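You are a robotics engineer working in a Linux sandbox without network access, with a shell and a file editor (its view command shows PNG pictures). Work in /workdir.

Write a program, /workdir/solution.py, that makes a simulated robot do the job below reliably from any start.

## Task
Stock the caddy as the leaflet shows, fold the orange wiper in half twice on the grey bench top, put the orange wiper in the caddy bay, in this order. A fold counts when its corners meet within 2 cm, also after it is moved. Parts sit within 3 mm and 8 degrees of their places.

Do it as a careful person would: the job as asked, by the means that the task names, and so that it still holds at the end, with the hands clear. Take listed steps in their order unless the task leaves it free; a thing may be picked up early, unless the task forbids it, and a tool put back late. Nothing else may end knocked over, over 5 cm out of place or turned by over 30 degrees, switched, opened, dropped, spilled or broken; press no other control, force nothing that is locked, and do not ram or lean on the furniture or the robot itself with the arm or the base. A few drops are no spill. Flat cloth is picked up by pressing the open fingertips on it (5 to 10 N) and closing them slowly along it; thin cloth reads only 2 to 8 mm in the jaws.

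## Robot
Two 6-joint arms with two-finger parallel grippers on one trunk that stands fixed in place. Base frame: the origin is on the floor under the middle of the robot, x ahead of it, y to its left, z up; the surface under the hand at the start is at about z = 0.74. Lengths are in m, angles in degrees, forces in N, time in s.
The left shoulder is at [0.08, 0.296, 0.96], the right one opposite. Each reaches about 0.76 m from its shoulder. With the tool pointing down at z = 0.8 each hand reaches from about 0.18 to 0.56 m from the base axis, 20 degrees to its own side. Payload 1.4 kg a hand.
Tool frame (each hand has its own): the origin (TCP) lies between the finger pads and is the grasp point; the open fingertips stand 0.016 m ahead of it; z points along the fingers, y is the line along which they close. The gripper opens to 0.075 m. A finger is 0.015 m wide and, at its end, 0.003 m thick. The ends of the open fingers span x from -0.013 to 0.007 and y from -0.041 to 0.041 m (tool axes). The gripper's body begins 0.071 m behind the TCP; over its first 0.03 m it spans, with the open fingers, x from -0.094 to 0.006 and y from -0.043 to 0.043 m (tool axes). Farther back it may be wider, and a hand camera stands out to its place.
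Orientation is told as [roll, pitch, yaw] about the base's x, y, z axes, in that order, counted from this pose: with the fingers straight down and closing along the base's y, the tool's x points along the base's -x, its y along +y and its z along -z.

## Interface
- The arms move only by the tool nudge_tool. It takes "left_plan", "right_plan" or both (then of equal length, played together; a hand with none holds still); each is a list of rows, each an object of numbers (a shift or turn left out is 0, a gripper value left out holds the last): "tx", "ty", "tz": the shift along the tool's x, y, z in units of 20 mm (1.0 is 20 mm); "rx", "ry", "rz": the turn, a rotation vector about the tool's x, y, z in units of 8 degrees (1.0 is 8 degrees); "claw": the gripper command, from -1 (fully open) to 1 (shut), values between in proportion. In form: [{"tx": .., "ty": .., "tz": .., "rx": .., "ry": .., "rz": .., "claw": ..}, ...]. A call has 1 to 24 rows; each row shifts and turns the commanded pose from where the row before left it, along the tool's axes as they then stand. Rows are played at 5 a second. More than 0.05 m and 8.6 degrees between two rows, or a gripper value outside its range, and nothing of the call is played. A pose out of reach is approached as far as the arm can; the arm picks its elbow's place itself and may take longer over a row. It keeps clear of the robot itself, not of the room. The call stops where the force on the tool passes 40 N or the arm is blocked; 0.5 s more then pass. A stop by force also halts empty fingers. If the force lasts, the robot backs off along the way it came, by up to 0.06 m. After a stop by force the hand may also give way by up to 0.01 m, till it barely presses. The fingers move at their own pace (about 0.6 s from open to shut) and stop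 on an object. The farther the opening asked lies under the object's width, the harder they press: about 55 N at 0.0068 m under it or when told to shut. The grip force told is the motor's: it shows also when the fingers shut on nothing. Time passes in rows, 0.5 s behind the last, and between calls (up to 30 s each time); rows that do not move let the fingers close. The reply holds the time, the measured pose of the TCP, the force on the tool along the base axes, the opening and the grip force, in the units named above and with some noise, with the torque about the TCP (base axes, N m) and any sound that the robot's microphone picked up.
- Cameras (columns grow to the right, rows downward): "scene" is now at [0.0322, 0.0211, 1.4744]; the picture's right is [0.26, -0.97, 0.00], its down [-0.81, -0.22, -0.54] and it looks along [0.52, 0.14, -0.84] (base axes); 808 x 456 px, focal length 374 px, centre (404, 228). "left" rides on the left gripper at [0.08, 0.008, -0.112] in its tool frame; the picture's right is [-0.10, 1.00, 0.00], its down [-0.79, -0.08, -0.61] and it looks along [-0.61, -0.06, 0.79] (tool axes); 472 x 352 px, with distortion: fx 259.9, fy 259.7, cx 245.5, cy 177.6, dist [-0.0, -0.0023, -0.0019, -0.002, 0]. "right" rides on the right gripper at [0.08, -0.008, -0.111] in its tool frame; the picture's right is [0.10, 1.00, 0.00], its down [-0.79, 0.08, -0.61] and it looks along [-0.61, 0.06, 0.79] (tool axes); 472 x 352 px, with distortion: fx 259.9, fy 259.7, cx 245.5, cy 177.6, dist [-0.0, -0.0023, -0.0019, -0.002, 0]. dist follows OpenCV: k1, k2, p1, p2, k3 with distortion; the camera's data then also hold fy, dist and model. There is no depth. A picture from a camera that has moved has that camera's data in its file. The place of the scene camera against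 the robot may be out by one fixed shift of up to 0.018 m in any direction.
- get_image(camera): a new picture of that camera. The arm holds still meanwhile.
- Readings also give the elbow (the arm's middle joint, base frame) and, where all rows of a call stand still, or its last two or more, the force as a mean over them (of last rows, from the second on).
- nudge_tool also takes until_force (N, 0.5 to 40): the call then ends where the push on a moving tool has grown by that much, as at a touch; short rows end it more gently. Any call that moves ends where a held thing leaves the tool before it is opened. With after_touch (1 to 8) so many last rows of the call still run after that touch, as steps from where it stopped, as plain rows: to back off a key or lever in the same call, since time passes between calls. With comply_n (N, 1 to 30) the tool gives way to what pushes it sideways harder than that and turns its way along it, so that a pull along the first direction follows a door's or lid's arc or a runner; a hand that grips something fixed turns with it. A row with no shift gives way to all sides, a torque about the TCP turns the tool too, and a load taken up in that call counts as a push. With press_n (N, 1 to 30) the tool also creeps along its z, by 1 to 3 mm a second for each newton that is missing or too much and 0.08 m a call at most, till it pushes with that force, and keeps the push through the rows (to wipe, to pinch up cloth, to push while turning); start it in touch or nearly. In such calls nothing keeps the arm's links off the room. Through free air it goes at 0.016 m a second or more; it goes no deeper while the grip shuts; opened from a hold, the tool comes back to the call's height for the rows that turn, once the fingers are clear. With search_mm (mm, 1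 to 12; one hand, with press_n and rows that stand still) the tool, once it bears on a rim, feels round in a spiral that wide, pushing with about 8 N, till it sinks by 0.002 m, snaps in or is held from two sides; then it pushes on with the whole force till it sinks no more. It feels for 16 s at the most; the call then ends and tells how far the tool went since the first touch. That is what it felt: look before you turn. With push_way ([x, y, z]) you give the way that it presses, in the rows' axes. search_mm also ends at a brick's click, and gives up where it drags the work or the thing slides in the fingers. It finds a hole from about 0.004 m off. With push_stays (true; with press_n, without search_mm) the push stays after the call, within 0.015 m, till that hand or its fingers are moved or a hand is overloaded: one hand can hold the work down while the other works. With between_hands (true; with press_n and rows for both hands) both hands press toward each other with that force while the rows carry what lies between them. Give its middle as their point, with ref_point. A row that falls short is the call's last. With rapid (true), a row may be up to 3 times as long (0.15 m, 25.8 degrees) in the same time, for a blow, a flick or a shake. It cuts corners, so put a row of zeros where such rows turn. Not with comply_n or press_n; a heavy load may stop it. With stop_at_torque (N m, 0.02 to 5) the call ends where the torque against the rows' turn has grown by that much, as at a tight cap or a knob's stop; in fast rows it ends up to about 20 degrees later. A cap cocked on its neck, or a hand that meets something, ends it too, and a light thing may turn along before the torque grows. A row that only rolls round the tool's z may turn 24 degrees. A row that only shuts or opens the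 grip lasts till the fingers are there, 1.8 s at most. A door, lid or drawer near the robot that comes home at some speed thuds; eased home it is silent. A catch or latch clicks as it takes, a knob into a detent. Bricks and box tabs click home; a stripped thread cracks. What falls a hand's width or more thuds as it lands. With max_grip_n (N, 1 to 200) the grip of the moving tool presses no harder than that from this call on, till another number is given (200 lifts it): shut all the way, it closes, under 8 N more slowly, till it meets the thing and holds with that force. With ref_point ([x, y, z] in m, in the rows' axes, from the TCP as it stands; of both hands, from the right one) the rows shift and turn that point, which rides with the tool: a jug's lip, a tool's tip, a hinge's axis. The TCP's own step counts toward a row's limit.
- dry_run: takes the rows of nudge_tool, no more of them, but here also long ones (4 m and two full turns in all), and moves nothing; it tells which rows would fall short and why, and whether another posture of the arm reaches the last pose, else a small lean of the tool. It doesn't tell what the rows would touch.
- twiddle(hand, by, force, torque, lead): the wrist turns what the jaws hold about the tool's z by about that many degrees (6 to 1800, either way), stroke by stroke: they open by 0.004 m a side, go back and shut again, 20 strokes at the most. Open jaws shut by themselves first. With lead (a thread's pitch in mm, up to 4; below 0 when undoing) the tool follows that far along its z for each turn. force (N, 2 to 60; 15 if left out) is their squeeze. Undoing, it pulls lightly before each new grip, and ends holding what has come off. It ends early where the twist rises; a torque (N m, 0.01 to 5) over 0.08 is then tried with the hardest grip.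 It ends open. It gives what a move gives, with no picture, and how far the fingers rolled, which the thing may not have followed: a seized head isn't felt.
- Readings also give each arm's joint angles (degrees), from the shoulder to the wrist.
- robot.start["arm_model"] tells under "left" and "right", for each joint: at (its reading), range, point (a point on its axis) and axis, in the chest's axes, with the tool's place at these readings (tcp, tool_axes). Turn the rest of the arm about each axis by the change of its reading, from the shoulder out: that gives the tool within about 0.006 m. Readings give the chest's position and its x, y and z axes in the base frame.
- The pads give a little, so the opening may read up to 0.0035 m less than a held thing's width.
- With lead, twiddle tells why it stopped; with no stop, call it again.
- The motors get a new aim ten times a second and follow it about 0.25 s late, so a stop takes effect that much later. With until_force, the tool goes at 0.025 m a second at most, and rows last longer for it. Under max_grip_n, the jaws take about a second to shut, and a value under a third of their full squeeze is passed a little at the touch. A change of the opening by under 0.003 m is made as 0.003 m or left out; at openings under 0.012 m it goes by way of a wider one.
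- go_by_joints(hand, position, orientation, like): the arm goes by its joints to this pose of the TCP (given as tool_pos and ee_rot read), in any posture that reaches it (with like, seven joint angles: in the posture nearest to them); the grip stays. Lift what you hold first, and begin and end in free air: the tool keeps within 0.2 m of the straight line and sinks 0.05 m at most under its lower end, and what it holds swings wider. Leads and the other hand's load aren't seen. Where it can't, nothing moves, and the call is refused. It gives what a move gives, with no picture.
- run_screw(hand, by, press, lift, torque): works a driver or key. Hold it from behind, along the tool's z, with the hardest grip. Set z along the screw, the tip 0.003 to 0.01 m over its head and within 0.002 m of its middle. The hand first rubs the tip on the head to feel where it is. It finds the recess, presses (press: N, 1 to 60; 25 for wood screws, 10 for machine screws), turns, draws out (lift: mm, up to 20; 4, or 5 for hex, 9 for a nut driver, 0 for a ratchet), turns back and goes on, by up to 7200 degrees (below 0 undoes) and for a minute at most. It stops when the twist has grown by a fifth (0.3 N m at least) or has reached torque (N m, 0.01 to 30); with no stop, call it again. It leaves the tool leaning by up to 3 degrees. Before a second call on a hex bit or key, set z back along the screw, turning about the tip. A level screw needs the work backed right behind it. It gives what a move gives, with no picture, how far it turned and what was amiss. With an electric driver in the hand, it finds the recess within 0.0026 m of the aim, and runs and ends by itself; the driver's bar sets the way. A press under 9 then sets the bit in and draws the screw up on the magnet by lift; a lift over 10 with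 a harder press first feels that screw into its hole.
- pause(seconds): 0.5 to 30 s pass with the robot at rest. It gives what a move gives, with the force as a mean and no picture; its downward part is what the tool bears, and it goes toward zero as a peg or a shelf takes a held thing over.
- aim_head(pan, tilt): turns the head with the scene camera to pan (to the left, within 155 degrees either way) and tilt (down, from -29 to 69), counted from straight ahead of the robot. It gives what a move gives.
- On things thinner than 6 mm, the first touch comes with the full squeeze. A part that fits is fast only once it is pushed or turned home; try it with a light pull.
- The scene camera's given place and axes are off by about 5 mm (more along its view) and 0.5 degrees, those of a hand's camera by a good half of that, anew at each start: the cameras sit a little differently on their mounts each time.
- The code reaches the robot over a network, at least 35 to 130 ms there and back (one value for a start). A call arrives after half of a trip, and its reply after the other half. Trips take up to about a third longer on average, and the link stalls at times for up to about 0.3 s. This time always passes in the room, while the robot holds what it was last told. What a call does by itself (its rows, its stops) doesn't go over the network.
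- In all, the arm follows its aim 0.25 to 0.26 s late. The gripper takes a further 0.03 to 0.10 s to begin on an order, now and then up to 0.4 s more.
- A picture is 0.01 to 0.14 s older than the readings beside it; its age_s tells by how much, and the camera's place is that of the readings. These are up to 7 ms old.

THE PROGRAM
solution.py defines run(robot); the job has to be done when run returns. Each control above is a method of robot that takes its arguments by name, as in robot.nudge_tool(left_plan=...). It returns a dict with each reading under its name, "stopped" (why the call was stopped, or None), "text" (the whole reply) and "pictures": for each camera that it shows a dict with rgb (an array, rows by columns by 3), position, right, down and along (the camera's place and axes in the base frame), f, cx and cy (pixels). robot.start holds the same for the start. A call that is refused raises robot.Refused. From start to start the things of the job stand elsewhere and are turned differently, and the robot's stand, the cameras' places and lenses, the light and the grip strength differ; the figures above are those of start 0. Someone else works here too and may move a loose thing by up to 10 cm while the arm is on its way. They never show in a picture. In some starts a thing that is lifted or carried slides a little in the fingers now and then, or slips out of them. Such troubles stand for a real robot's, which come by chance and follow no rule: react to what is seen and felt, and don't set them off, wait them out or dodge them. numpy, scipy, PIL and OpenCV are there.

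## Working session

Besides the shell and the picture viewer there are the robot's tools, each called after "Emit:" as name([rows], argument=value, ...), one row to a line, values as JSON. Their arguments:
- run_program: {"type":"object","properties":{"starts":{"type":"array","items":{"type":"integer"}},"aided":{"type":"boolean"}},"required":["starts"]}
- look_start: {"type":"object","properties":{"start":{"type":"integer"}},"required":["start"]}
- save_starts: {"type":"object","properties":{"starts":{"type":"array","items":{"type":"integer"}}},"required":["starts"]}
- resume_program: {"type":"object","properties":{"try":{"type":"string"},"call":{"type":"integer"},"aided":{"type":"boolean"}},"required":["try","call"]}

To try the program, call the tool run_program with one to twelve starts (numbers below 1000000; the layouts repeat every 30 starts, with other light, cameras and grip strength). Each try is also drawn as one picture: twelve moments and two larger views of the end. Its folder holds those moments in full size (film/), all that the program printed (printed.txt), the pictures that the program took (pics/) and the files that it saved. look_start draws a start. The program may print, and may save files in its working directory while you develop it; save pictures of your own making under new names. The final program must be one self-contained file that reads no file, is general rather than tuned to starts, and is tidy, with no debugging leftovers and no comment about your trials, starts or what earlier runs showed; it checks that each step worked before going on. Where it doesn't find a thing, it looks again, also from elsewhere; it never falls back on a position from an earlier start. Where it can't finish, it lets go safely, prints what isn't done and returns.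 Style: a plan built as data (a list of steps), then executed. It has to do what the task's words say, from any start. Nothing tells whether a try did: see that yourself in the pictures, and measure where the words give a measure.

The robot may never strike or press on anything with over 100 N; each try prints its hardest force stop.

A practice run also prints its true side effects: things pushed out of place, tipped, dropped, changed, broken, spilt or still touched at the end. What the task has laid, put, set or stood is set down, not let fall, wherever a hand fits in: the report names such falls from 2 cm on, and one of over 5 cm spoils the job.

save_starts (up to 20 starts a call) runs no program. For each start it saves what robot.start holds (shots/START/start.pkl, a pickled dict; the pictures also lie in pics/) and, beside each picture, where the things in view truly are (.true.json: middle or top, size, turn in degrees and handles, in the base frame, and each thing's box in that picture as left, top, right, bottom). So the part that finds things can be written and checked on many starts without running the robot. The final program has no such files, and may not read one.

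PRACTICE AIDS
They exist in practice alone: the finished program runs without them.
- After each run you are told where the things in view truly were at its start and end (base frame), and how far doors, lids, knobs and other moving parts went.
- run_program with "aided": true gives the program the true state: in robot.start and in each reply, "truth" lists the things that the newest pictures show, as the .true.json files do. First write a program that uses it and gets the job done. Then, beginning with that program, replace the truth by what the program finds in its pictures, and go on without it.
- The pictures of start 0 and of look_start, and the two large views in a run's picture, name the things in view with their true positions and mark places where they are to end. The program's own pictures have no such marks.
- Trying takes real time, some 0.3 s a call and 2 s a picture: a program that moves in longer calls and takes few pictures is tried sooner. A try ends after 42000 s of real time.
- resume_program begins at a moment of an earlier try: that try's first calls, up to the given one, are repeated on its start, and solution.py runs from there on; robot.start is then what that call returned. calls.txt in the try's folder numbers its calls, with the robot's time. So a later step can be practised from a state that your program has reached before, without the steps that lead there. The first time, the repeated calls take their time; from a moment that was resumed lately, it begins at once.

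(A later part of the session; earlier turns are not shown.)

View /workdir/view/v.png

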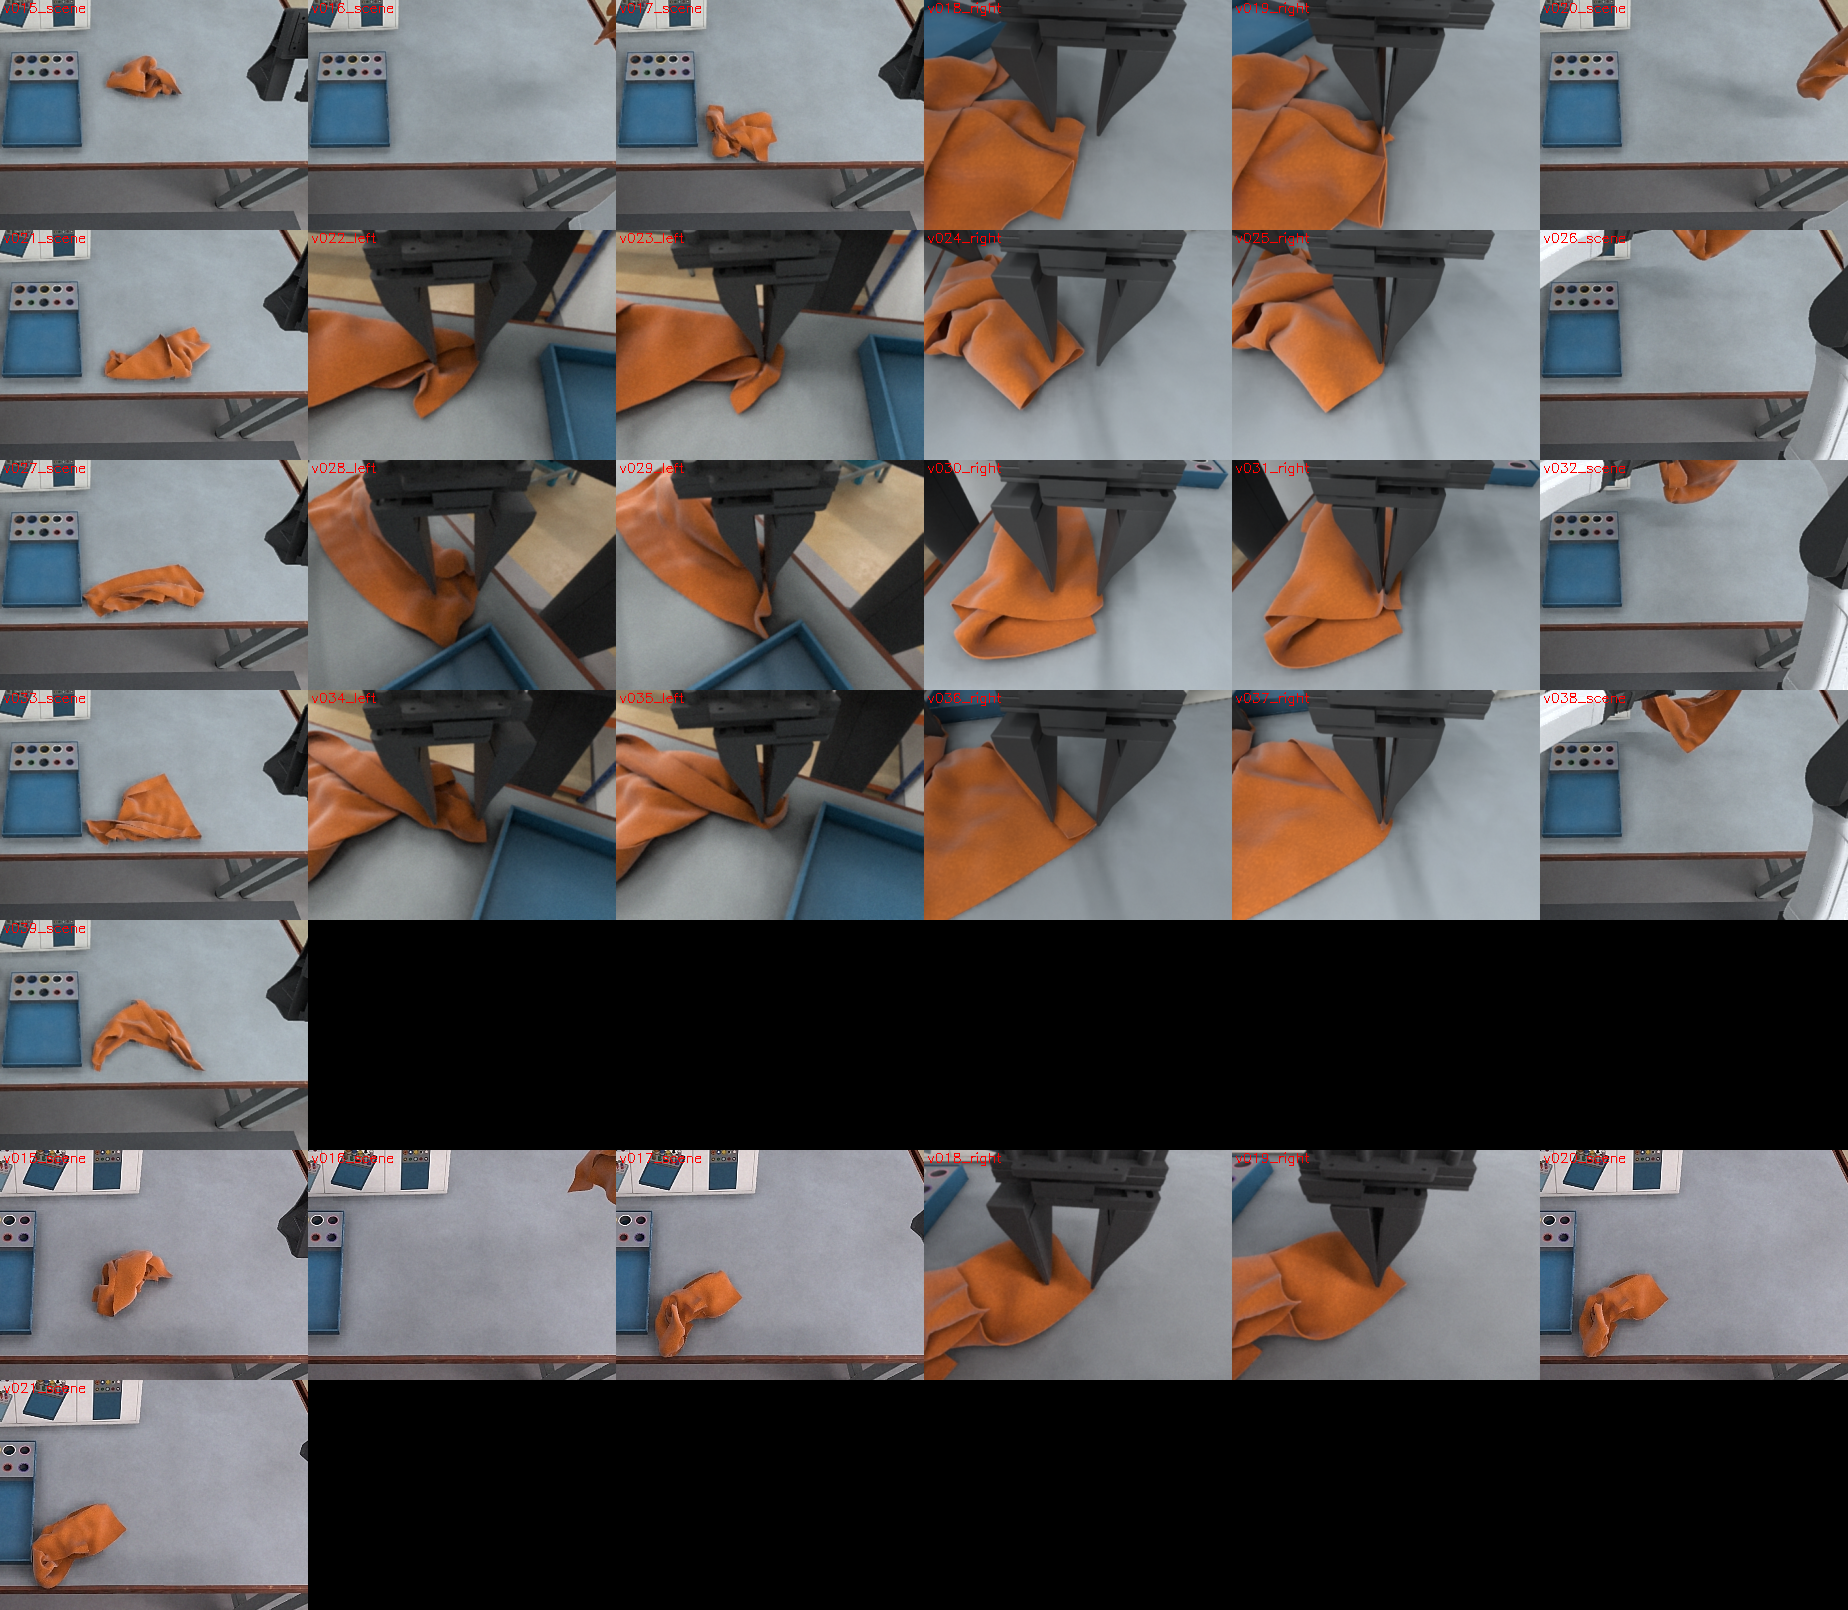

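```bash
cd /workdir/dev; python3 - <<'E'
s=open('src/60_wiper.py').read()
s=s.replace('''    def thickest(self):
        depth = ndimage.distance_transform_edt(self.mask)
        return at_height(WIPER_CHART.place(np.unravel_index(depth.argmax(), depth.shape)), self.middle[2])
''','''    def sharpness(self):
        """At each point: 0 where the outline is straight, 1 at a right angle."""
        return 2 - 4 * WIPER_CHART.read(blurred(self.mask, 12), self.points)

    @property
    def length(self):
        some = self.points[::3]
        return np.linalg.norm(some[:, None] - some, axis=-1).max()
''')
s=s.replace('''    """A pose with both fingertips at a point of the bench, closing about along a heading."""''','''    """A pose with the fingertips at a point, closing about along a heading, the rear finger a little lower."""''')
s=s.replace('''    return pose_of(points[best], axes[best])


def pinch(rig, poses, opening=0.036, force=6):''','''    sideways = axes[best, :, 1]
    dip = Rotation.from_rotvec(np.radians(3) * (sideways @ level(closing)) * np.cross(sideways, UP)).as_matrix()
    return pose_of(point + dip @ (points[best] - point), dip @ axes[best])


def pinch(rig, poses, opening=0.036, force=8):''')
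s=s.replace("np.linspace(opening, 0, 8)]","np.linspace(opening, 0, 10)]")
open('src/60_wiper.py','w').write(s)
E
cat > c3.py <<'E'
def see(rig,z=WIPER_Z):
    rig.swing({h:park_pose(h) for h in SIDE}); o=Outline(rig.look('scene'),z); W('seen area %.3f len %.3f'%(o.area/0.09,o.length)); return o
def corner_pinch(hand,o,p,inset=0.018,after=None):
    hd=o.inward(p); return pinching(hand,at_height(p+level(hd)*inset,WIPER_Z),hd,after)
def run(robot):
    rig,caddy=dev_setup(robot); cx,cy=caddy[:2,3]
    spot=np.array([max(cx-0.12,0.27),cy-0.165,BENCH_Z])
    for k in range(6):
        o=see(rig)
        if o.length>0.385: break
        sc=o.sharpness()+(o.points-o.middle)@level(-78 if k else 180)*(15 if k else 4); p=o.points[sc.argmax()]; dbg('pick',p,o.sharpness()[sc.argmax()])
        if not pinch(rig,{'right':corner_pinch('right',o,p)}): dbg('MISSED'); continue
        lay_out(rig,{'right':spot},102,0.41,{'right':10}); let_go(rig,['right'])
    else: return
    for k in range(3):
        if o.area>0.085: break
        a=o.farthest(135); off=o.points-a; far=np.linalg.norm(off,axis=1)>0.25
        hd=heading_of(off[far]).max(); e=o.farthest(hd+65); L=np.linalg.norm(e-a); dbg('apex',a,'end',e,L,hd)
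        if not pinch(rig,{'left':corner_pinch('left',o,a,after=-90),'right':corner_pinch('right',o,e,after=60)}): dbg('MISSED')
        else:
            t=tips(rig,SIDE); span=np.linalg.norm(t['left']-t['right']); dbg('span',span)
            near=at_height(spot-[0.03,0,0],BENCH_Z)
            lay_out(rig,{'left':near,'right':near-[0,span,0]},180,0.28,{'left':-90,'right':80})
        let_go(rig,SIDE); o=see(rig)
E
python3 build.py c3.py; python3 - <<'E'
from tu import *
P=pinching('right',np.array([.4,-.2,.742]),90); print(carry(P,[[0,.018,.016],[0,-.018,.016]]))
E
```

```text
[[ 0.4    -0.182   0.7429]
 [ 0.4    -0.218   0.7411]]
```

Emit:
run_program(starts=[0,10,25,3], aided=true)

```text
start 0: the program ran to its end; ended at 193 s after 96 calls; force stops 0; side effects: none; picture: runs/011_start0/film.png
truly, at the start (base frame, m): spirit bottle middle [0.304, 0.44, 0.778], turned 89.0 degrees; grease pot middle [0.709, 0.355, 0.764], turned -65.0 degrees; polish bottle middle [0.298, 0.344, 0.774], turned 88.0 degrees; swab tube middle [0.407, 0.429, 0.78], turned 78.0 degrees; brass brush middle [0.587, 0.288, 0.781], turned -69.0 degrees; go gauge middle [0.465, 0.403, 0.773], turned -94.0 degrees; loupe middle [0.537, 0.34, 0.761], turned -34.0 degrees; no-go gauge middle [0.393, 0.343, 0.773], turned -64.0 degrees; bristle brush middle [0.352, 0.333, 0.781], turned -68.0 degrees; orange wiper middle [0.424, -0.151, 0.764], its own corners [[0.425, -0.152, 0.741], [0.429, -0.251, 0.747], [0.478, -0.137, 0.753], [0.371, -0.069, 0.741]], 18% lying open; grey bench top top [0.598, -0.06, 0.74], turned -90.0 degrees; caddy bay top [0.398, 0.155, 0.744], turned -90.0 degrees; care caddy middle [0.448, 0.155, 0.752], turned -90.0 degrees
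truly, at the end (base frame, m): oil bottle middle [0.612, 0.344, 0.784], turned -157.0 degrees; spirit bottle middle [0.304, 0.44, 0.778], turned 89.0 degrees; grease pot middle [0.709, 0.355, 0.764], turned -65.0 degrees; polish bottle middle [0.298, 0.344, 0.774], turned 88.0 degrees; swab tube middle [0.407, 0.429, 0.78], turned 78.0 degrees; brass brush middle [0.587, 0.288, 0.781], turned -69.0 degrees; go gauge middle [0.465, 0.403, 0.773], turned -94.0 degrees; loupe middle [0.537, 0.34, 0.761], turned -34.0 degrees; no-go gauge middle [0.393, 0.343, 0.773], turned -64.0 degrees; bristle brush middle [0.352, 0.333, 0.781], turned -68.0 degrees; orange wiper middle [0.363, -0.165, 0.75], its own corners [[0.419, -0.255, 0.749], [0.432, -0.233, 0.741], [0.349, -0.248, 0.759], [0.338, -0.03, 0.747]], 40% lying open; caddy bay top [0.398, 0.155, 0.744], turned -90.0 degrees; care caddy middle [0.448, 0.155, 0.752], turned -90.0 degrees; leaflet middle [0.758, 0.01, 0.873], turned -88.0 degrees

start 10: the program ran to its end; ended at 155 s after 87 calls; force stops 0; side effects: press wiper is still touched; picture: runs/011_start10/film.png
truly, at the start (base frame, m): oil bottle middle [0.657, 0.218, 0.784], turned -141.0 degrees; spirit bottle middle [0.432, 0.379, 0.778], turned 60.0 degrees; grease pot middle [0.621, 0.282, 0.764], turned 175.0 degrees; polish bottle middle [0.462, 0.266, 0.774], turned -141.0 degrees; brass brush middle [0.516, 0.292, 0.781], turned -58.0 degrees; go gauge middle [0.35, 0.187, 0.773], turned -100.0 degrees; loupe middle [0.541, 0.198, 0.761], turned 136.0 degrees; no-go gauge middle [0.447, 0.313, 0.773], turned -69.0 degrees; bristle brush middle [0.448, 0.192, 0.781], turned -62.0 degrees; orange wiper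 middle [0.545, -0.233, 0.762], its own corners [[0.55, -0.249, 0.741], [0.5, -0.331, 0.749], [0.569, -0.22, 0.741], [0.552, -0.126, 0.741]], 21% lying open; grey bench top top [0.648, -0.16, 0.74], turned -90.0 degrees; caddy bay top [0.448, 0.055, 0.744], turned -90.0 degrees; care caddy middle [0.498, 0.055, 0.752], turned -90.0 degrees
truly, at the end (base frame, m): oil bottle middle [0.657, 0.218, 0.784], turned -141.0 degrees; spirit bottle middle [0.432, 0.379, 0.778], turned 60.0 degrees; grease pot middle [0.621, 0.282, 0.764], turned 175.0 degrees; polish bottle middle [0.462, 0.266, 0.774], turned -141.0 degrees; swab tube middle [0.716, 0.376, 0.78], turned 49.0 degrees; brass brush middle [0.516, 0.292, 0.781], turned -58.0 degrees; go gauge middle [0.35, 0.187, 0.773], turned -100.0 degrees; loupe middle [0.541, 0.198, 0.761], turned 136.0 degrees; no-go gauge middle [0.447, 0.313, 0.773], turned -69.0 degrees; bristle brush middle [0.448, 0.192, 0.781], turned -62.0 degrees; orange wiper middle [0.408, -0.27, 0.75], its own corners [[0.42, -0.325, 0.768], [0.441, -0.396, 0.741], [0.464, -0.361, 0.741], [0.378, -0.158, 0.756]], 41% lying open; grey bench top top [0.648, -0.16, 0.74], turned -90.0 degrees; caddy bay top [0.448, 0.055, 0.744], turned -90.0 degrees; care caddy middle [0.498, 0.055, 0.752], turned -90.0 degrees

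start 25: the program ran to its end; ended at 181 s after 93 calls; force stops 0; side effects: none; picture: runs/011_start25/film.png
truly, at the start (base frame, m): oil bottle middle [0.507, 0.265, 0.784], turned -85.0 degrees; spirit bottle middle [0.41, 0.229, 0.778], turned -69.0 degrees; grease pot middle [0.462, 0.385, 0.764], turned 4.0 degrees; polish bottle middle [0.58, 0.252, 0.774], turned -128.0 degrees; swab tube middle [0.555, 0.142, 0.78], turned 46.0 degrees; brass brush middle [0.453, 0.217, 0.781], turned -90.0 degrees; go gauge middle [0.301, 0.254, 0.773], turned -85.0 degrees; loupe middle [0.197, 0.29, 0.761], turned 62.0 degrees; no-go gauge middle [0.254, 0.328, 0.773], turned -67.0 degrees; bristle brush middle [0.225, 0.215, 0.781], turned -93.0 degrees; orange wiper middle [0.373, -0.197, 0.763], its own corners [[0.375, -0.222, 0.741], [0.304, -0.263, 0.741], [0.411, -0.177, 0.748], [0.425, -0.092, 0.741]], 23% lying open; grey bench top top [0.498, -0.16, 0.74], turned -90.0 degrees; caddy bay top [0.298, 0.055, 0.744], turned -90.0 degrees; care caddy middle [0.348, 0.055, 0.752], turned -90.0 degrees; leaflet middle [0.707, -0.02, 0.873], turned -88.0 degrees
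truly, at the end (base frame, m): oil bottle middle [0.507, 0.265, 0.784], turned -85.0 degrees; spirit bottle middle [0.41, 0.229, 0.778], turned -69.0 degrees; grease pot middle [0.462, 0.385, 0.764], turned 4.0 degrees; polish bottle middle [0.58, 0.252, 0.774], turned -128.0 degrees; swab tube middle [0.555, 0.142, 0.78], turned 46.0 degrees; brass brush middle [0.453, 0.217, 0.781], turned -90.0 degrees; go gauge middle [0.301, 0.254, 0.773], turned -85.0 degrees; loupe middle [0.197, 0.29, 0.761], turned 62.0 degrees; no-go gauge middle [0.254, 0.328, 0.773], turned -67.0 degrees; bristle brush middle [0.225, 0.215, 0.781], turned -93.0 degrees; orange wiper middle [0.338, -0.28, 0.753], its own corners [[0.244, -0.268, 0.779], [0.259, -0.112, 0.75], [0.334, -0.336, 0.742], [0.432, -0.417, 0.741]], 41% lying open; grey bench top top [0.498, -0.16, 0.74], turned -90.0 degrees; caddy bay top [0.298, 0.055, 0.744], turned -90.0 degrees; care caddy middle [0.348, 0.055, 0.752], turned -90.0 degrees; leaflet middle [0.707, -0.02, 0.873], turned -88.0 degrees

start 3: the program ran to its end; ended at 149 s after 105 calls; force stops 0; side effects: none; picture: runs/011_start3/film.png
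truly, at the start (base frame, m): oil bottle middle [0.387, 0.395, 0.784], turned -43.0 degrees; spirit bottle middle [0.698, 0.391, 0.778], turned 142.0 degrees; grease pot middle [0.318, 0.297, 0.764], turned -92.0 degrees; polish bottle middle [0.565, 0.319, 0.774], turned 123.0 degrees; swab tube middle [0.467, 0.314, 0.78], turned 97.0 degrees; brass brush middle [0.62, 0.351, 0.781], turned -60.0 degrees; go gauge middle [0.36, 0.285, 0.773], turned -116.0 degrees; loupe middle [0.678, 0.327, 0.761], turned 93.0 degrees; no-go gauge middle [0.41, 0.291, 0.773], turned -69.0 degrees; bristle brush middle [0.571, 0.239, 0.781], turned -63.0 degrees; orange wiper middle [0.599, -0.229, 0.763], its own corners [[0.594, -0.241, 0.742], [0.592, -0.314, 0.741], [0.639, -0.219, 0.741], [0.57, -0.114, 0.741]], 22% lying open; grey bench top top [0.648, -0.11, 0.74], turned -90.0 degrees; caddy bay top [0.448, 0.105, 0.744], turned -90.0 degrees; care caddy middle [0.498, 0.105, 0.752], turned -90.0 degrees
truly, at the end (base frame, m): oil bottle middle [0.387, 0.395, 0.784], turned -43.0 degrees; spirit bottle middle [0.698, 0.391, 0.778], turned 142.0 degrees; grease pot middle [0.318, 0.297, 0.764], turned -92.0 degrees; polish bottle middle [0.565, 0.319, 0.774], turned 123.0 degrees; swab tube middle [0.467, 0.314, 0.78], turned 97.0 degrees; brass brush middle [0.62, 0.351, 0.781], turned -60.0 degrees; go gauge middle [0.36, 0.285, 0.773], turned -116.0 degrees; loupe middle [0.678, 0.327, 0.761], turned 93.0 degrees; no-go gauge middle [0.41, 0.291, 0.773], turned -69.0 degrees; bristle brush middle [0.571, 0.239, 0.781], turned -63.0 degrees; orange wiper middle [0.343, -0.214, 0.745], its own corners [[0.405, -0.282, 0.741], [0.378, -0.331, 0.744], [0.445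, -0.179, 0.741], [0.385, -0.091, 0.749]], 51% lying open; grey bench top top [0.648, -0.11, 0.74], turned -90.0 degrees; caddy bay top [0.448, 0.105, 0.744], turned -90.0 degrees
```

```bash
cd /workdir/dev; python3 - <<'E'
from mv import *
ims=[]
for r in (0,10,25,3):
    fs=[f for f in sorted(glob.glob(f'../runs/011_start{r}/v*.pkl'))]
    if r==3: fs=fs[15:]
    row=[]
    for a,b in zip(fs,fs[1:]+['right']):
        if 'scene' in a and 'scene' not in b: row.append(vimg(a,(400,160,620,360)))
    ims+=row+[row[0]*0]*(-len(row)%8)
mont(ims,'../view/v.png',8,1)
E
for r in 0 10 25 3; do echo; grep -E "seen|pinched|MISS|hang|span" ../runs/011_start$r/log.txt | sed -E 's/^\[[^]]*\] //; s/wiper seen (area [0-9.]* len [0-9.]*).*/\n\1/; s/pinched.*\] /o=/; s/wiper hang \[\[[^,]*,[^,]*,([^]]*)\], \[[^,]*,[^,]*,([^]]*)\], \[[^,]*,[^,]*,([^]]*)\], \[[^,]*,[^,]*,([^]]*)\]\].*/hang\1\2\3\4/' | tr '\n' ' ' | sed 's/area/\narea/g'; done
```

```text
 
area 0.169 len 0.198 o=0.0025 hang 0.956 1.168 0.92 0.801  
area 0.401 len 0.333 o=0.0022 hang 0.925 0.791 0.91 1.15  
area 0.462 len 0.298 o=0.0025 hang 0.951 1.168 0.912 0.826  
area 0.430 len 0.344 o=0.0025 hang 0.926 0.836 0.964 1.149  
area 0.386 len 0.322 o=0.0022 hang 0.993 1.149 0.9 0.845  
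area 0.485 len 0.345 o=0.002 hang 0.959 0.826 0.936 1.171 
 
area 0.211 len 0.205 o=0.0035 hang 1.002 1.144 0.91 0.834  
area 0.422 len 0.359 o=0.0018 hang 0.892 0.788 0.925 1.171  
area 0.465 len 0.345 o=0.002 hang 0.869 1.099 0.941 0.799  
area 0.310 len 0.323 o=0.0005 MISSED  
area 0.304 len 0.320 o=0.0015 hang 0.948 0.801 0.892 1.163  
area 0.390 len 0.296 o=0.0 MISSED 
 
area 0.224 len 0.208 o=0.003 hang 0.961 1.158 1.066 0.87  
area 0.332 len 0.259 o=0.0019 hang 0.886 0.779 0.918 1.156  
area 0.491 len 0.363 o=0.0024 hang 0.905 1.185 0.936 0.81  
area 0.366 len 0.352 o=0.0 MISSED  
area 0.365 len 0.345 o=0.003 hang 0.907 0.825 0.989 1.152  
area 0.378 len 0.326 o=0.0027 hang 0.91 1.156 0.896 0.795 
 
area 0.260 len 0.230 o=0.0024 hang 0.805 0.77 0.96 1.046  
area 0.477 len 0.328 o=0.0 MISSED  
area 0.487 len 0.333 o=0.0 MISSED  
area 0.495 len 0.334 o=0.0 MISSED  
area 0.505 len 0.337 o=0.0 MISSED  
area 0.511 len 0.341 o=0.0 MISSED 
```

View /workdir/view/v.png

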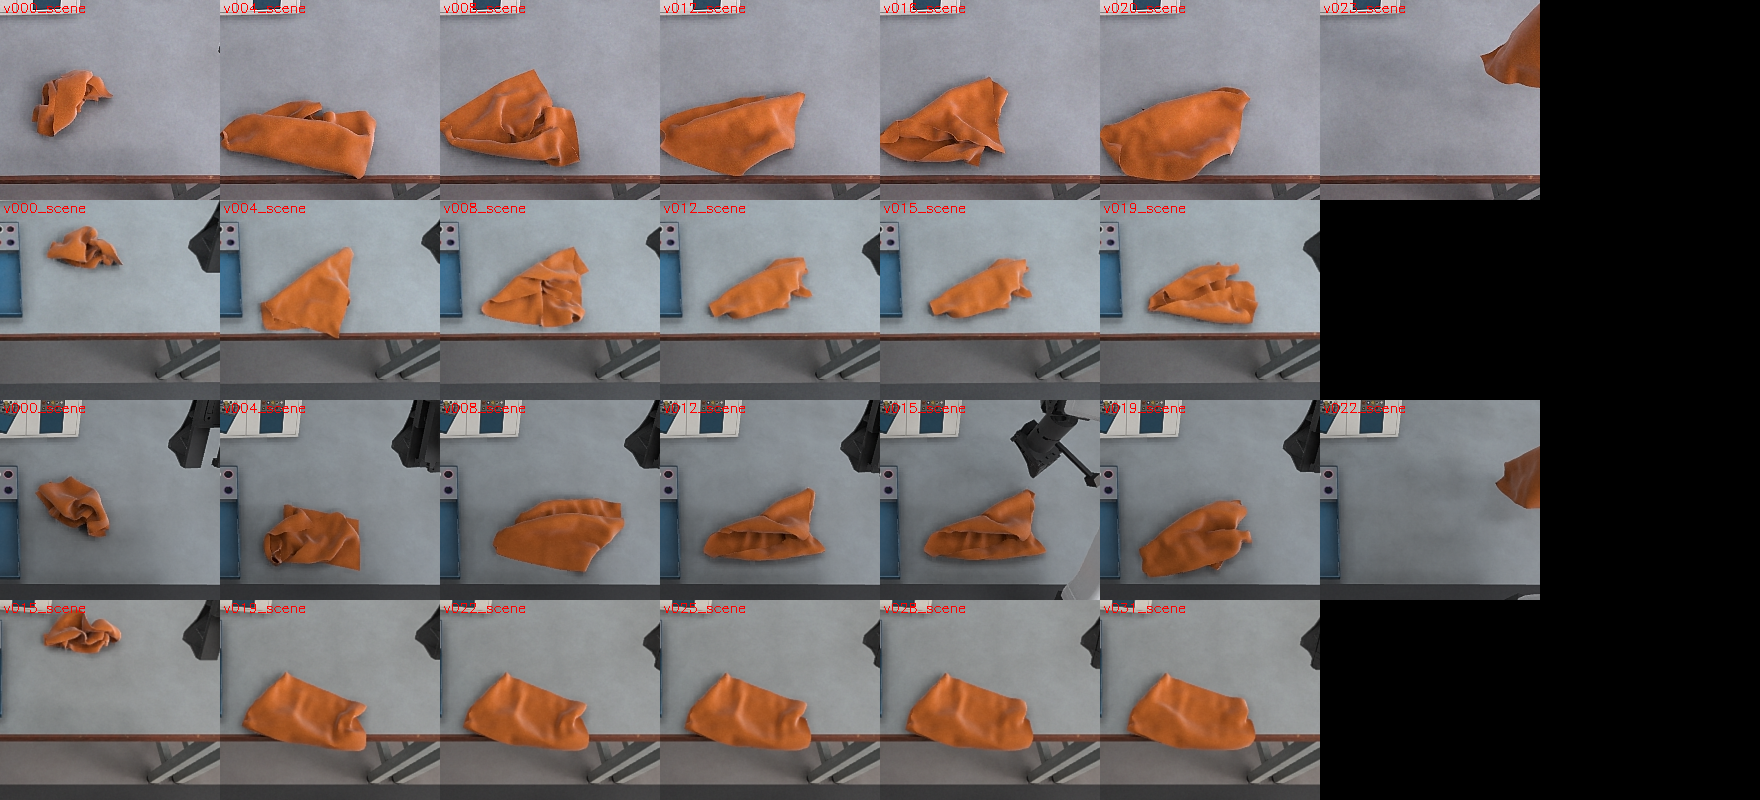

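```bash
cd /workdir/dev
cat >> src/60_wiper.py <<'E'
def lowest_ray(view, hold):
    """The ray from a camera to the lowest point of the wiper that hangs from a point."""
    cover = wiper_cover(view)
    if cover is None:
        raise Trouble("the hanging wiper is not seen")
    rays = view.rays(np.argwhere(largest_patch(cover > 0.5))[:, ::-1])
    facing = unit(at_height(hold - view.eye, 0))
    heights = rays[:, 2] / (rays @ facing) * ((hold - view.eye) @ facing)
    return unit(rays[heights < heights.min() + 0.002].mean(0))


def nearest_point(eyes, rays):
    """The point nearest to these lines of sight, and by how much they miss it."""
    across = np.eye(3) - np.array([np.outer(ray, ray) for ray in rays])
    point = np.linalg.solve(across.sum(0), np.einsum("kij,kj->i", across, eyes))
    return point, np.linalg.norm(np.einsum("kij,kj->ki", across, point - np.array(eyes)), axis=1).max()


def find_lowest_corner(rig, guess):
    """Look at the hanging wiper's lowest point from two sides."""
    hold, eyes, rays = rig.arms["right"].point, [], []
    for heading in (-90, -48):
        rig.swing({"left": tool_pose(guess - 0.14 * level(heading) + 0.02 * UP, heading, 55)}, opening=FULL_OPENING)
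        view = rig.look("left")
        eyes.append(view.eye)
        rays.append(lowest_ray(view, hold))
    return nearest_point(eyes, rays)


def take_lowest_corner(rig, spot):
    """Hang the wiper from the right hand and take its lowest corner with the left."""
    arm = rig.arms["right"]
    top = spot + 0.35 * UP
    start = tip_of(arm.pose)
    shares = np.linspace(0, 1, 6)[1:, None]
    carry_wiper(rig, {"right": start + (top - start) * np.c_[shares**2, shares**2, shares]},
                {"right": np.linspace(tool_heading(arm.pose), 20, 6)[1:]}, step=0.035, rest=3)
    corner, miss = find_lowest_corner(rig, spot)
    dbg('lowest', corner, miss); W()  #dbg
    if abs(corner[2] - spot[2]) > 0.03 or miss > 0.005:
        top = top + (spot - corner)
        carry_wiper(rig, {"right": [top]}, {"right": 20}, step=0.012, rest=3)
        corner, miss = find_lowest_corner(rig, spot)
        dbg('lowest', corner, miss); W()  #dbg
    grip = tool_pose(corner + 0.006 * UP, -55, 65)
    rig.move("left", shifted(grip, -0.07 * level(-55)))
    rig.move("left", grip, step=0.02)
    rig.settle("left", grip, within=0.003, tries=1)
    rig.look("left")  #dbg
    rig.set_jaws("left", 0.0)
    rig.look("left"); dbg('grip', rig.arms["left"].opening)  #dbg
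    return rig.arms["left"].opening > 0.0005


E
cat > c3.py <<'E'
def corner_pinch(hand,o,p,inset=0.018,after=None):
    hd=o.inward(p); return pinching(hand,at_height(p+level(hd)*inset,WIPER_Z),hd,after)
def present(rig,mid,heads):
    t=tips(rig,SIDE); m0=(t['left']+t['right'])/2; d0=t['left']-t['right']; span=np.linalg.norm(d0)
    S=np.linspace(0,1,7)[1:,None]; M=m0+(mid-m0)*np.c_[S**2,S**2,S**0.7]; D=unit(unit(d0)*(1-S)+S*[0,1,0])*(span-0.01)
    carry_wiper(rig,{'left':M+D/2,'right':M-D/2},{h:np.linspace(tool_heading(rig.arms[h].pose),heads[h],7)[1:] for h in SIDE},step=0.03)
    dbg('span0',span)
    for k in range(8):
        rig.play({h:[shifted(a.command,[0,0.006*SIDE[h],0])] for h,a in rig.arms.items()},rest=2)
        t=tips(rig,SIDE); L,R=rig.arms['left'],rig.arms['right']; lag=(L.command-L.read)[1,3]-(R.command-R.read)[1,3]
        dbg('span',np.linalg.norm(t['left']-t['right']).round(4),'lag',lag.round(4),L.force[1],R.force[1],L.opening,R.opening)
        if lag>0.018: break
    rig.look('scene'); W('taut')
    return np.linalg.norm(t['left']-t['right'])-0.005
def run(robot):
    rig,caddy=dev_setup(robot); cx,cy=caddy[:2,3]; front=cx-0.19
    o=Outline(rig.look('scene'))
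    sc=o.sharpness()+(o.points-o.middle)@level(180)*4; p=o.points[sc.argmax()]
    if not pinch(rig,{'right':corner_pinch('right',o,p)}): dbg('MISSED'); return
    if not take_lowest_corner(rig,np.array([0.42,cy-0.2,0.91])): return
    heads={'left':-80,'right':60}; xe=max(front+0.0,0.24); yl=cy-0.15
    for k in range(3):
        t=tips(rig,SIDE); s=np.linalg.norm(t['left']-t['right'])
        s=present(rig,np.array([0.45,yl-s/2,1.05]),heads)
        top=np.array([min(xe+0.33,0.61),yl,1.04]); end=np.array([xe,yl,BENCH_Z+0.02]); S=np.linspace(0,1,8)[:,None]; tr=top+(end-top)*S
        carry_wiper(rig,{'left':tr[:1],'right':tr[:1]-[0,s,0]},heads,rest=3)
        carry_wiper(rig,{'left':tr[1:],'right':tr[1:]-[0,s,0]},heads)
        o=Outline(rig.look('scene')); W('laid %.2f'%(o.area/.09))
        if o.area>0.078: break
        let_go(rig,['right']); rig.swing({'right':park_pose('right')}); o=Outline(rig.look('scene'))
        a=tip_of(rig.arms['left'].pose); off=o.points-a; far=np.linalg.norm(off,axis=1)>0.22
        hd=heading_of(off[far]).max(); e=o.farthest(hd-25); L=np.linalg.norm(e-a); dbg('apex',a,'end',e,L,hd)
        if not pinch(rig,{'right':corner_pinch('right',o,e,after=60)}): dbg('MISSED'); return
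E
sed -i 's/e=o.farthest(hd-25)/e=o.farthest(hd+55)/' c3.py
python3 build.py c3.py; python3 - <<'E'
from tu import *
for p,h in [([.42,-.145,1.26],20),([.42,0.0,1.32],20),([.61,-.095,1.04],-80),([.24,-.095,.76],-80),([.24,-.5,.76],60)]:
    hand='left' if h<0 else 'right'; P=holding(hand,np.array(p),h); print(p,in_reach(hand,P[:3,3],P[:3,:3]),joints_at(hand,P),np.degrees(np.arccos(-P[2,2])))
for cy in (.055,.205):
  for h in (-90,-48):
    P=tool_pose(np.array([.42,cy-.2,.93])-0.14*level(h),h,55); print(in_reach('left',P[:3,3],P[:3,:3]),joints_at('left',P),lowest_of(P))
E
```

```text
[0.42, -0.145, 1.26] True [22.7281  4.8807 45.1618 69.9587 89.5095  3.0113] 59.99999999999999
[0.42, 0.0, 1.32] True [36.9474  9.8492 43.714  48.4513 87.2043 19.2109] 78.0
[0.61, -0.095, 1.04] True [ 39.0244  46.7216  47.9486  21.3682  93.0009 -42.8496] 64.00000000000001
[0.24, -0.095, 0.76] True [ 66.8253  56.6826  67.5984  55.719   90.     -13.1747] 8.537736462515939e-07
[0.24, -0.5, 0.76] True [-38.6017  18.4657 135.5107  26.0235  90.     -90.589 ] 8.537736462515939e-07
True [ 28.2909  24.0491  97.7748  24.0832  43.8376 -46.8204] 0.9092996713327971
True [ 53.3909   4.1198 127.8322  -6.8326  94.4138   3.0982] 0.9092996713327971
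True [  6.9317  19.6992 101.1292  49.3923  35.5937 -78.0328] 0.9092996713327971
True [ 29.4389 -19.8109 147.6282  -1.3667  74.8855 -10.9015] 0.9092996713327971
```

Emit:
run_program(starts=[0,10,25,3], aided=true)

```text
start 0: the program ran to its end; ended at 72 s after 43 calls; force stops 0; side effects: press wiper is still touched; picture: runs/012_start0/film.png
truly, at the start (base frame, m): spirit bottle middle [0.304, 0.44, 0.778], turned 89.0 degrees; grease pot middle [0.709, 0.355, 0.764], turned -65.0 degrees; polish bottle middle [0.298, 0.344, 0.774], turned 88.0 degrees; swab tube middle [0.407, 0.429, 0.78], turned 78.0 degrees; brass brush middle [0.587, 0.288, 0.781], turned -69.0 degrees; go gauge middle [0.465, 0.403, 0.773], turned -94.0 degrees; loupe middle [0.537, 0.34, 0.761], turned -34.0 degrees; no-go gauge middle [0.393, 0.343, 0.773], turned -64.0 degrees; bristle brush middle [0.352, 0.333, 0.781], turned -68.0 degrees; orange wiper middle [0.424, -0.151, 0.764], its own corners [[0.425, -0.152, 0.741], [0.429, -0.251, 0.747], [0.478, -0.137, 0.753], [0.371, -0.069, 0.741]], 18% lying open; grey bench top top [0.598, -0.06, 0.74], turned -90.0 degrees; caddy bay top [0.398, 0.155, 0.744], turned -90.0 degrees; care caddy middle [0.448, 0.155, 0.752], turned -90.0 degrees
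truly, at the end (base frame, m): oil bottle middle [0.612, 0.344, 0.784], turned -157.0 degrees; spirit bottle middle [0.304, 0.44, 0.778], turned 89.0 degrees; grease pot middle [0.709, 0.355, 0.764], turned -65.0 degrees; swab tube middle [0.407, 0.429, 0.78], turned 78.0 degrees; brass brush middle [0.587, 0.288, 0.781], turned -69.0 degrees; go gauge middle [0.465, 0.403, 0.773], turned -94.0 degrees; loupe middle [0.537, 0.34, 0.761], turned -34.0 degrees; orange wiper middle [0.327, -0.151, 0.768], its own corners [[0.436, -0.217, 0.741], [0.289, -0.165, 0.752], [0.276, -0.063, 0.772], [0.35, -0.085, 0.741]], 35% lying open; grey bench top top [0.598, -0.06, 0.74], turned -90.0 degrees; care caddy middle [0.448, 0.155, 0.752], turned -90.0 degrees; leaflet middle [0.758, 0.01, 0.873], turned -88.0 degrees

start 10: the program crashed; ended at 127 s after 82 calls; force stops 0; side effects: press wiper is still touched; picture: runs/012_start10/film.png
truly, at the start (base frame, m): oil bottle middle [0.657, 0.218, 0.784], turned -141.0 degrees; spirit bottle middle [0.432, 0.379, 0.778], turned 60.0 degrees; grease pot middle [0.621, 0.282, 0.764], turned 175.0 degrees; polish bottle middle [0.462, 0.266, 0.774], turned -141.0 degrees; brass brush middle [0.516, 0.292, 0.781], turned -58.0 degrees; go gauge middle [0.35, 0.187, 0.773], turned -100.0 degrees; loupe middle [0.541, 0.198, 0.761], turned 136.0 degrees; no-go gauge middle [0.447, 0.313, 0.773], turned -69.0 degrees; bristle brush middle [0.448, 0.192, 0.781], turned -62.0 degrees; orange wiper middle [0.545, -0.233, 0.762], its own corners [[0.55, -0.249, 0.741], [0.5, -0.331, 0.749], [0.569, -0.22, 0.741], [0.552, -0.126, 0.741]], 21% lying open; grey bench top top [0.648, -0.16, 0.74],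 turned -90.0 degrees; caddy bay top [0.448, 0.055, 0.744], turned -90.0 degrees; care caddy middle [0.498, 0.055, 0.752], turned -90.0 degrees
truly, at the end (base frame, m): oil bottle middle [0.657, 0.218, 0.784], turned -141.0 degrees; spirit bottle middle [0.432, 0.379, 0.778], turned 60.0 degrees; grease pot middle [0.621, 0.282, 0.764], turned 175.0 degrees; polish bottle middle [0.462, 0.266, 0.774], turned -141.0 degrees; swab tube middle [0.716, 0.376, 0.78], turned 49.0 degrees; brass brush middle [0.516, 0.292, 0.781], turned -58.0 degrees; loupe middle [0.541, 0.198, 0.761], turned 136.0 degrees; no-go gauge middle [0.447, 0.313, 0.773], turned -69.0 degrees; bristle brush middle [0.448, 0.192, 0.781], turned -62.0 degrees; orange wiper middle [0.399, -0.169, 0.757], its own corners [[0.533, -0.111, 0.752], [0.455, -0.137, 0.741], [0.319, -0.138, 0.792], [0.448, -0.087, 0.741]], 29% lying open; grey bench top top [0.648, -0.16, 0.74], turned -90.0 degrees; care caddy middle [0.498, 0.055, 0.752], turned -90.0 degrees
Traceback (most recent call last):
  File "solution.py", line 1354, in run
    _run(Rec(robot))
    ~~~~^^^^^^^^^^^^
  File "solution.py", line 1349, in run
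    hd=heading_of(off[far]).max(); e=o.farthest(hd+55); L=np.linalg.norm(e-a); dbg('apex',a,'end',e,L,hd)
ValueError: zero-size array to reduction operation maximum which has no identity

start 25: the program crashed; ended at 28 s after 14 calls; force stops 0; side effects: press wiper is still touched; picture: runs/012_start25/film.png
truly, at the start (base frame, m): oil bottle middle [0.507, 0.265, 0.784], turned -85.0 degrees; spirit bottle middle [0.41, 0.229, 0.778], turned -69.0 degrees; grease pot middle [0.462, 0.385, 0.764], turned 4.0 degrees; polish bottle middle [0.58, 0.252, 0.774], turned -128.0 degrees; swab tube middle [0.555, 0.142, 0.78], turned 46.0 degrees; brass brush middle [0.453, 0.217, 0.781], turned -90.0 degrees; go gauge middle [0.301, 0.254, 0.773], turned -85.0 degrees; loupe middle [0.197, 0.29, 0.761], turned 62.0 degrees; no-go gauge middle [0.254, 0.328, 0.773], turned -67.0 degrees; bristle brush middle [0.225, 0.215, 0.781], turned -93.0 degrees; orange wiper middle [0.373, -0.197, 0.763], its own corners [[0.375, -0.222, 0.741], [0.304, -0.263, 0.741], [0.411, -0.177, 0.748], [0.425, -0.092, 0.741]], 23% lying open; grey bench top top [0.498, -0.16, 0.74], turned -90.0 degrees; caddy bay top [0.298, 0.055, 0.744], turned -90.0 degrees; care caddy middle [0.348, 0.055, 0.752], turned -90.0 degrees; leaflet middle [0.707, -0.02, 0.873], turned -88.0 degrees
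truly, at the end (base frame, m): oil bottle middle [0.507, 0.265, 0.784], turned -85.0 degrees; spirit bottle middle [0.41, 0.229, 0.778], turned -69.0 degrees; grease pot middle [0.462, 0.385, 0.764], turned 4.0 degrees; polish bottle middle [0.58, 0.252, 0.774], turned -128.0 degrees; swab tube middle [0.555, 0.142, 0.78], turned 46.0 degrees; brass brush middle [0.453, 0.217, 0.781], turned -90.0 degrees; go gauge middle [0.301, 0.254, 0.773], turned -85.0 degrees; loupe middle [0.197, 0.29, 0.761], turned 62.0 degrees; no-go gauge middle [0.254, 0.328, 0.773], turned -67.0 degrees; bristle brush middle [0.225, 0.215, 0.781], turned -93.0 degrees; orange wiper middle [0.445, -0.123, 1.131], its own corners [[0.495, -0.178, 1.037], [0.433, -0.146, 1.241], [0.429, -0.147, 1.143], [0.476, -0.129, 0.962]], 12% lying open; grey bench top top [0.498, -0.16, 0.74], turned -90.0 degrees; caddy bay top [0.298, 0.055, 0.744], turned -90.0 degrees; care caddy middle [0.348, 0.055, 0.752], turned -90.0 degrees; leaflet middle [0.707, -0.02, 0.873], turned -88.0 degrees
Traceback (most recent call last):
  File "solution.py", line 1354, in run
    _run(Rec(robot))
    ~~~~^^^^^^^^^^^^
  File "solution.py", line 1337, in run
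    if not take_lowest_corner(rig,np.array([0.42,cy-0.2,0.91])): return
           ~~~~~~~~~~~~~~~~~~^^^^^^^^^^^^^^^^^^^^^^^^^^^^^^^^^^
  File "solution.py", line 1243, in take_lowest_corner
    corner, miss = find_lowest_corner(rig, spot)
                   ~~~~~~~~~~~~~~~~~~^^^^^^^^^^^
  File "solution.py", line 1231, in find_lowest_corner
    rays.append(lowest_ray(view, hold))
                ~~~~~~~~~~^^^^^^^^^^^^
  File "solution.py", line 1210, in lowest_ray
    raise Trouble("the hanging wiper is not seen")
<run_path>.Trouble: the hanging wiper is not seen

start 3: the program ran to its end; ended at 169 s after 100 calls; force stops 0; side effects: press wiper is still touched; picture: runs/012_start3/film.png
truly, at the start (base frame, m): oil bottle middle [0.387, 0.395, 0.784], turned -43.0 degrees; spirit bottle middle [0.698, 0.391, 0.778], turned 142.0 degrees; grease pot middle [0.318, 0.297, 0.764], turned -92.0 degrees; polish bottle middle [0.565, 0.319, 0.774], turned 123.0 degrees; swab tube middle [0.467, 0.314, 0.78], turned 97.0 degrees; brass brush middle [0.62, 0.351, 0.781], turned -60.0 degrees; go gauge middle [0.36, 0.285, 0.773], turned -116.0 degrees; loupe middle [0.678, 0.327, 0.761], turned 93.0 degrees; no-go gauge middle [0.41, 0.291, 0.773], turned -69.0 degrees; bristle brush middle [0.571, 0.239, 0.781], turned -63.0 degrees; orange wiper middle [0.599, -0.229, 0.763], its own corners [[0.594, -0.241, 0.742], [0.592, -0.314, 0.741], [0.639, -0.219, 0.741], [0.57, -0.114, 0.741]], 22% lying open; grey bench top top [0.648, -0.11, 0.74], turned -90.0 degrees; caddy bay top [0.448, 0.105, 0.744], turned -90.0 degrees; care caddy middle [0.498, 0.105, 0.752], turned -90.0 degrees
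truly, at the end (base frame, m): oil bottle middle [0.387, 0.395, 0.784], turned -43.0 degrees; spirit bottle middle [0.698, 0.391, 0.778], turned 142.0 degrees; polish bottle middle [0.565, 0.319, 0.774], turned 123.0 degrees; swab tube middle [0.467, 0.314, 0.78], turned 97.0 degrees; brass brush middle [0.62, 0.351, 0.781], turned -60.0 degrees; loupe middle [0.678, 0.327, 0.761], turned 93.0 degrees; bristle brush middle [0.571, 0.239, 0.781], turned -63.0 degrees; orange wiper middle [0.36, -0.225, 0.763], its own corners [[0.357, -0.092, 0.776], [0.367, -0.363, 0.751], [0.481, -0.271, 0.759], [0.386, -0.171, 0.765]], 35% lying open; grey bench top top [0.648, -0.11, 0.74], turned -90.0 degrees; care caddy middle [0.498, 0.105, 0.752], turned -90.0 degrees
```

```bash
cd /workdir/dev; python3 - <<'E'
from mv import *
ims=[]
for r,n in ((0,12),(10,18),(25,6),(3,18)):
    fs=[f for f in sorted(glob.glob(f'../runs/012_start{r}/v*.pkl'))][3:3+n]
    ims+=[cv2.resize(vimg(f,(330,20,700,370)) if 'scene' in f else vimg(f),(230,200),interpolation=cv2.INTER_AREA) for f in fs]; ims+=[ims[0]*0]*(-len(ims)%8)
mont(ims,'../view/v.png',8,1)
E
cut -c1-150 ../runs/012_start0/log.txt; grep -E "span|apex|laid|taut|grip|lowest" ../runs/012_start3/log.txt | cut -c1-170 | head -32
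```

```text
[14s c9 t11.9] touch [ 0.0004 -0.0003  0.0001] [ 1.  -0.1  0.8]
[27s c10 t16.7] pinched [ 0.001  -0.0003 -0.002 ] [-1.01 -0.69  7.06] 0.002
[59s c17 t28.3] lowest [ 0.4761 -0.0497  0.9029] 0.0020283152220307273
[59s c17 t28.3] wiper  [[0.355, -0.021, 1.047], [0.425, -0.039, 1.255], [0.356, -0.021, 0.99], [0.484, -0.048, 0.894]] 0.16 1.278 sides [0.202 0.22  0
[77s c23 t34.7] grip 0.0182
[93s c24 t39.2] span0 0.3630214516345318
[97s c25 t40.4] span 0.3343 lag 0.009 -6.59 5.23 0.0177 0.002
[101s c26 t41.6] span 0.3393 lag 0.0157 -7.11 5.85 0.0177 0.002
[105s c27 t42.8] span 0.3421 lag 0.0248 -7.88 6.98 0.0177 0.002
[106s c28 t42.8] wiper taut [[0.462, -0.194, 0.859], [0.46, -0.326, 1.059], [0.393, -0.089, 1.061], [0.459, -0.061, 0.973]] 0.17 1.138 sides [0.175 0.
[134s c31 t50.1] wiper laid 0.29 [[0.46, -0.199, 0.744], [0.266, -0.352, 0.754], [0.251, -0.107, 0.776], [0.355, -0.084, 0.741]] 0.44 0.848 sides [0.1
[150s c35 t55.9] apex [0.2731 0.0074 0.764 ] end [ 0.449 -0.217  0.742] 0.28597434745868033 -51.30434127435659
[165s c40 t62.6] touch [-0.0011 -0.0013  0.0003] [ 0.2 -0.4  0.5]
[189s c41 t71.4] pinched [ 0.0066 -0.002  -0.0019] [-0.69 -0.42  7.76] 0.0
[193s c43 t72.3] MISSED
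[64s c17 t31.9] lowest [ 0.4606 -0.1288  0.9457] 0.00014681483231549118
[81s c22 t38.9] lowest [ 0.4    -0.0996  0.9207] 9.741761387729399e-05
[95s c28 t44.0] grip 0.0316
[109s c29 t48.6] span0 0.313119195408118
[113s c30 t49.8] span 0.2689 lag 0.0079 -8.16 6.67 0.0316 0.0024
[117s c31 t51.0] span 0.2717 lag 0.0169 -9.45 7.88 0.0316 0.0024
[121s c32 t52.2] span 0.2748 lag 0.0255 -10.66 8.96 0.0316 0.0024
[122s c33 t52.2] wiper taut [[0.417, -0.062, 1.072], [0.43, -0.124, 0.859], [0.514, -0.318, 0.93], [0.427, -0.303, 1.101]] 0.13 1.134 sides [0.242 0.222 0.223 0.192]
[150s c36 t59.8] wiper laid 0.16 [[0.333, -0.092, 0.829], [0.407, -0.1, 0.751], [0.457, -0.38, 0.741], [0.303, -0.333, 0.796]] 0.41 0.852 sides [0.245 0.108 0.285 0.17 ]
[166s c40 t65.7] apex [ 0.3342 -0.0519  0.7732] end [ 0.448 -0.334  0.742] 0.30576866271085884 -58.907791136323276
[233s c49 t87.5] span0 0.2954840615415069
[237s c50 t88.6] span 0.3204 lag -0.0098 -1.29 0.35 0.0196 0.0024
[240s c51 t89.8] span 0.3342 lag -0.0116 -1.97 0.27 0.0196 0.0024
[243s c52 t91.0] span 0.3462 lag -0.0117 -1.83 0.14 0.0196 0.0024
[247s c53 t92.2] span 0.3571 lag -0.0107 -1.69 0.73 0.0196 0.0024
[250s c54 t93.5] span 0.3671 lag -0.0089 -1.65 0.46 0.0196 0.0024
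[253s c55 t94.7] span 0.3757 lag -0.0057 -2.24 1.08 0.0196 0.0024
[256s c56 t95.8] span 0.3829 lag -0.0012 -2.96 1.45 0.0196 0.0024
[259s c57 t97.0] span 0.3894 lag 0.004 -3.62 2.32 0.0196 0.0024
[259s c58 t97.0] wiper taut [[0.43, -0.011, 1.112], [0.452, -0.202, 0.934], [0.412, -0.402, 1.047], [0.427, -0.131, 0.997]] 0.19 1.163 sides [0.166 0.262 0.233 0.277]
[282s c61 t104.6] wiper laid 0.30 [[0.338, -0.077, 0.79], [0.447, -0.262, 0.751], [0.281, -0.458, 0.751], [0.389, -0.206, 0.741]] 0.33 0.84 sides [0.147 0.219 0.257 0.275
[300s c65 t110.4] apex [ 0.3221 -0.0402  0.7624] end [ 0.456 -0.262  0.742] 0.25983874484484537 -58.37429791102339
[350s c75 t127.6] span0 0.2504762663943762
[353s c76 t128.8] span 0.2723 lag -0.007 -1.38 -0.12 0.0192 0.0016
[357s c77 t130.0] span 0.2849 lag -0.0076 -1.6 0.58 0.0192 0.0016
[361s c78 t131.2] span 0.2973 lag -0.0081 -1.48 0.46 0.0192 0.0016
[364s c79 t132.4] span 0.307 lag -0.0059 -1.77 0.48 0.0192 0.0016
[368s c80 t133.7] span 0.313 lag -0.0003 -2.42 1.53 0.0192 0.0016
[373s c81 t134.8] span 0.318 lag 0.0064 -3.59 2.13 0.0192 0.0016
[378s c82 t136.1] span 0.3215 lag 0.0145 -4.08 3.19 0.0192 0.0016
[383s c83 t137.3] span 0.3248 lag 0.0227 -5.67 4.4 0.0192 0.0016
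[384s c84 t137.3] wiper taut [[0.443, -0.049, 1.09], [0.452, -0.314, 1.069], [0.424, -0.246, 0.851], [0.45, -0.069, 0.991]] 0.18 1.152 sides [0.101 0.266 0.23  0.228]
```

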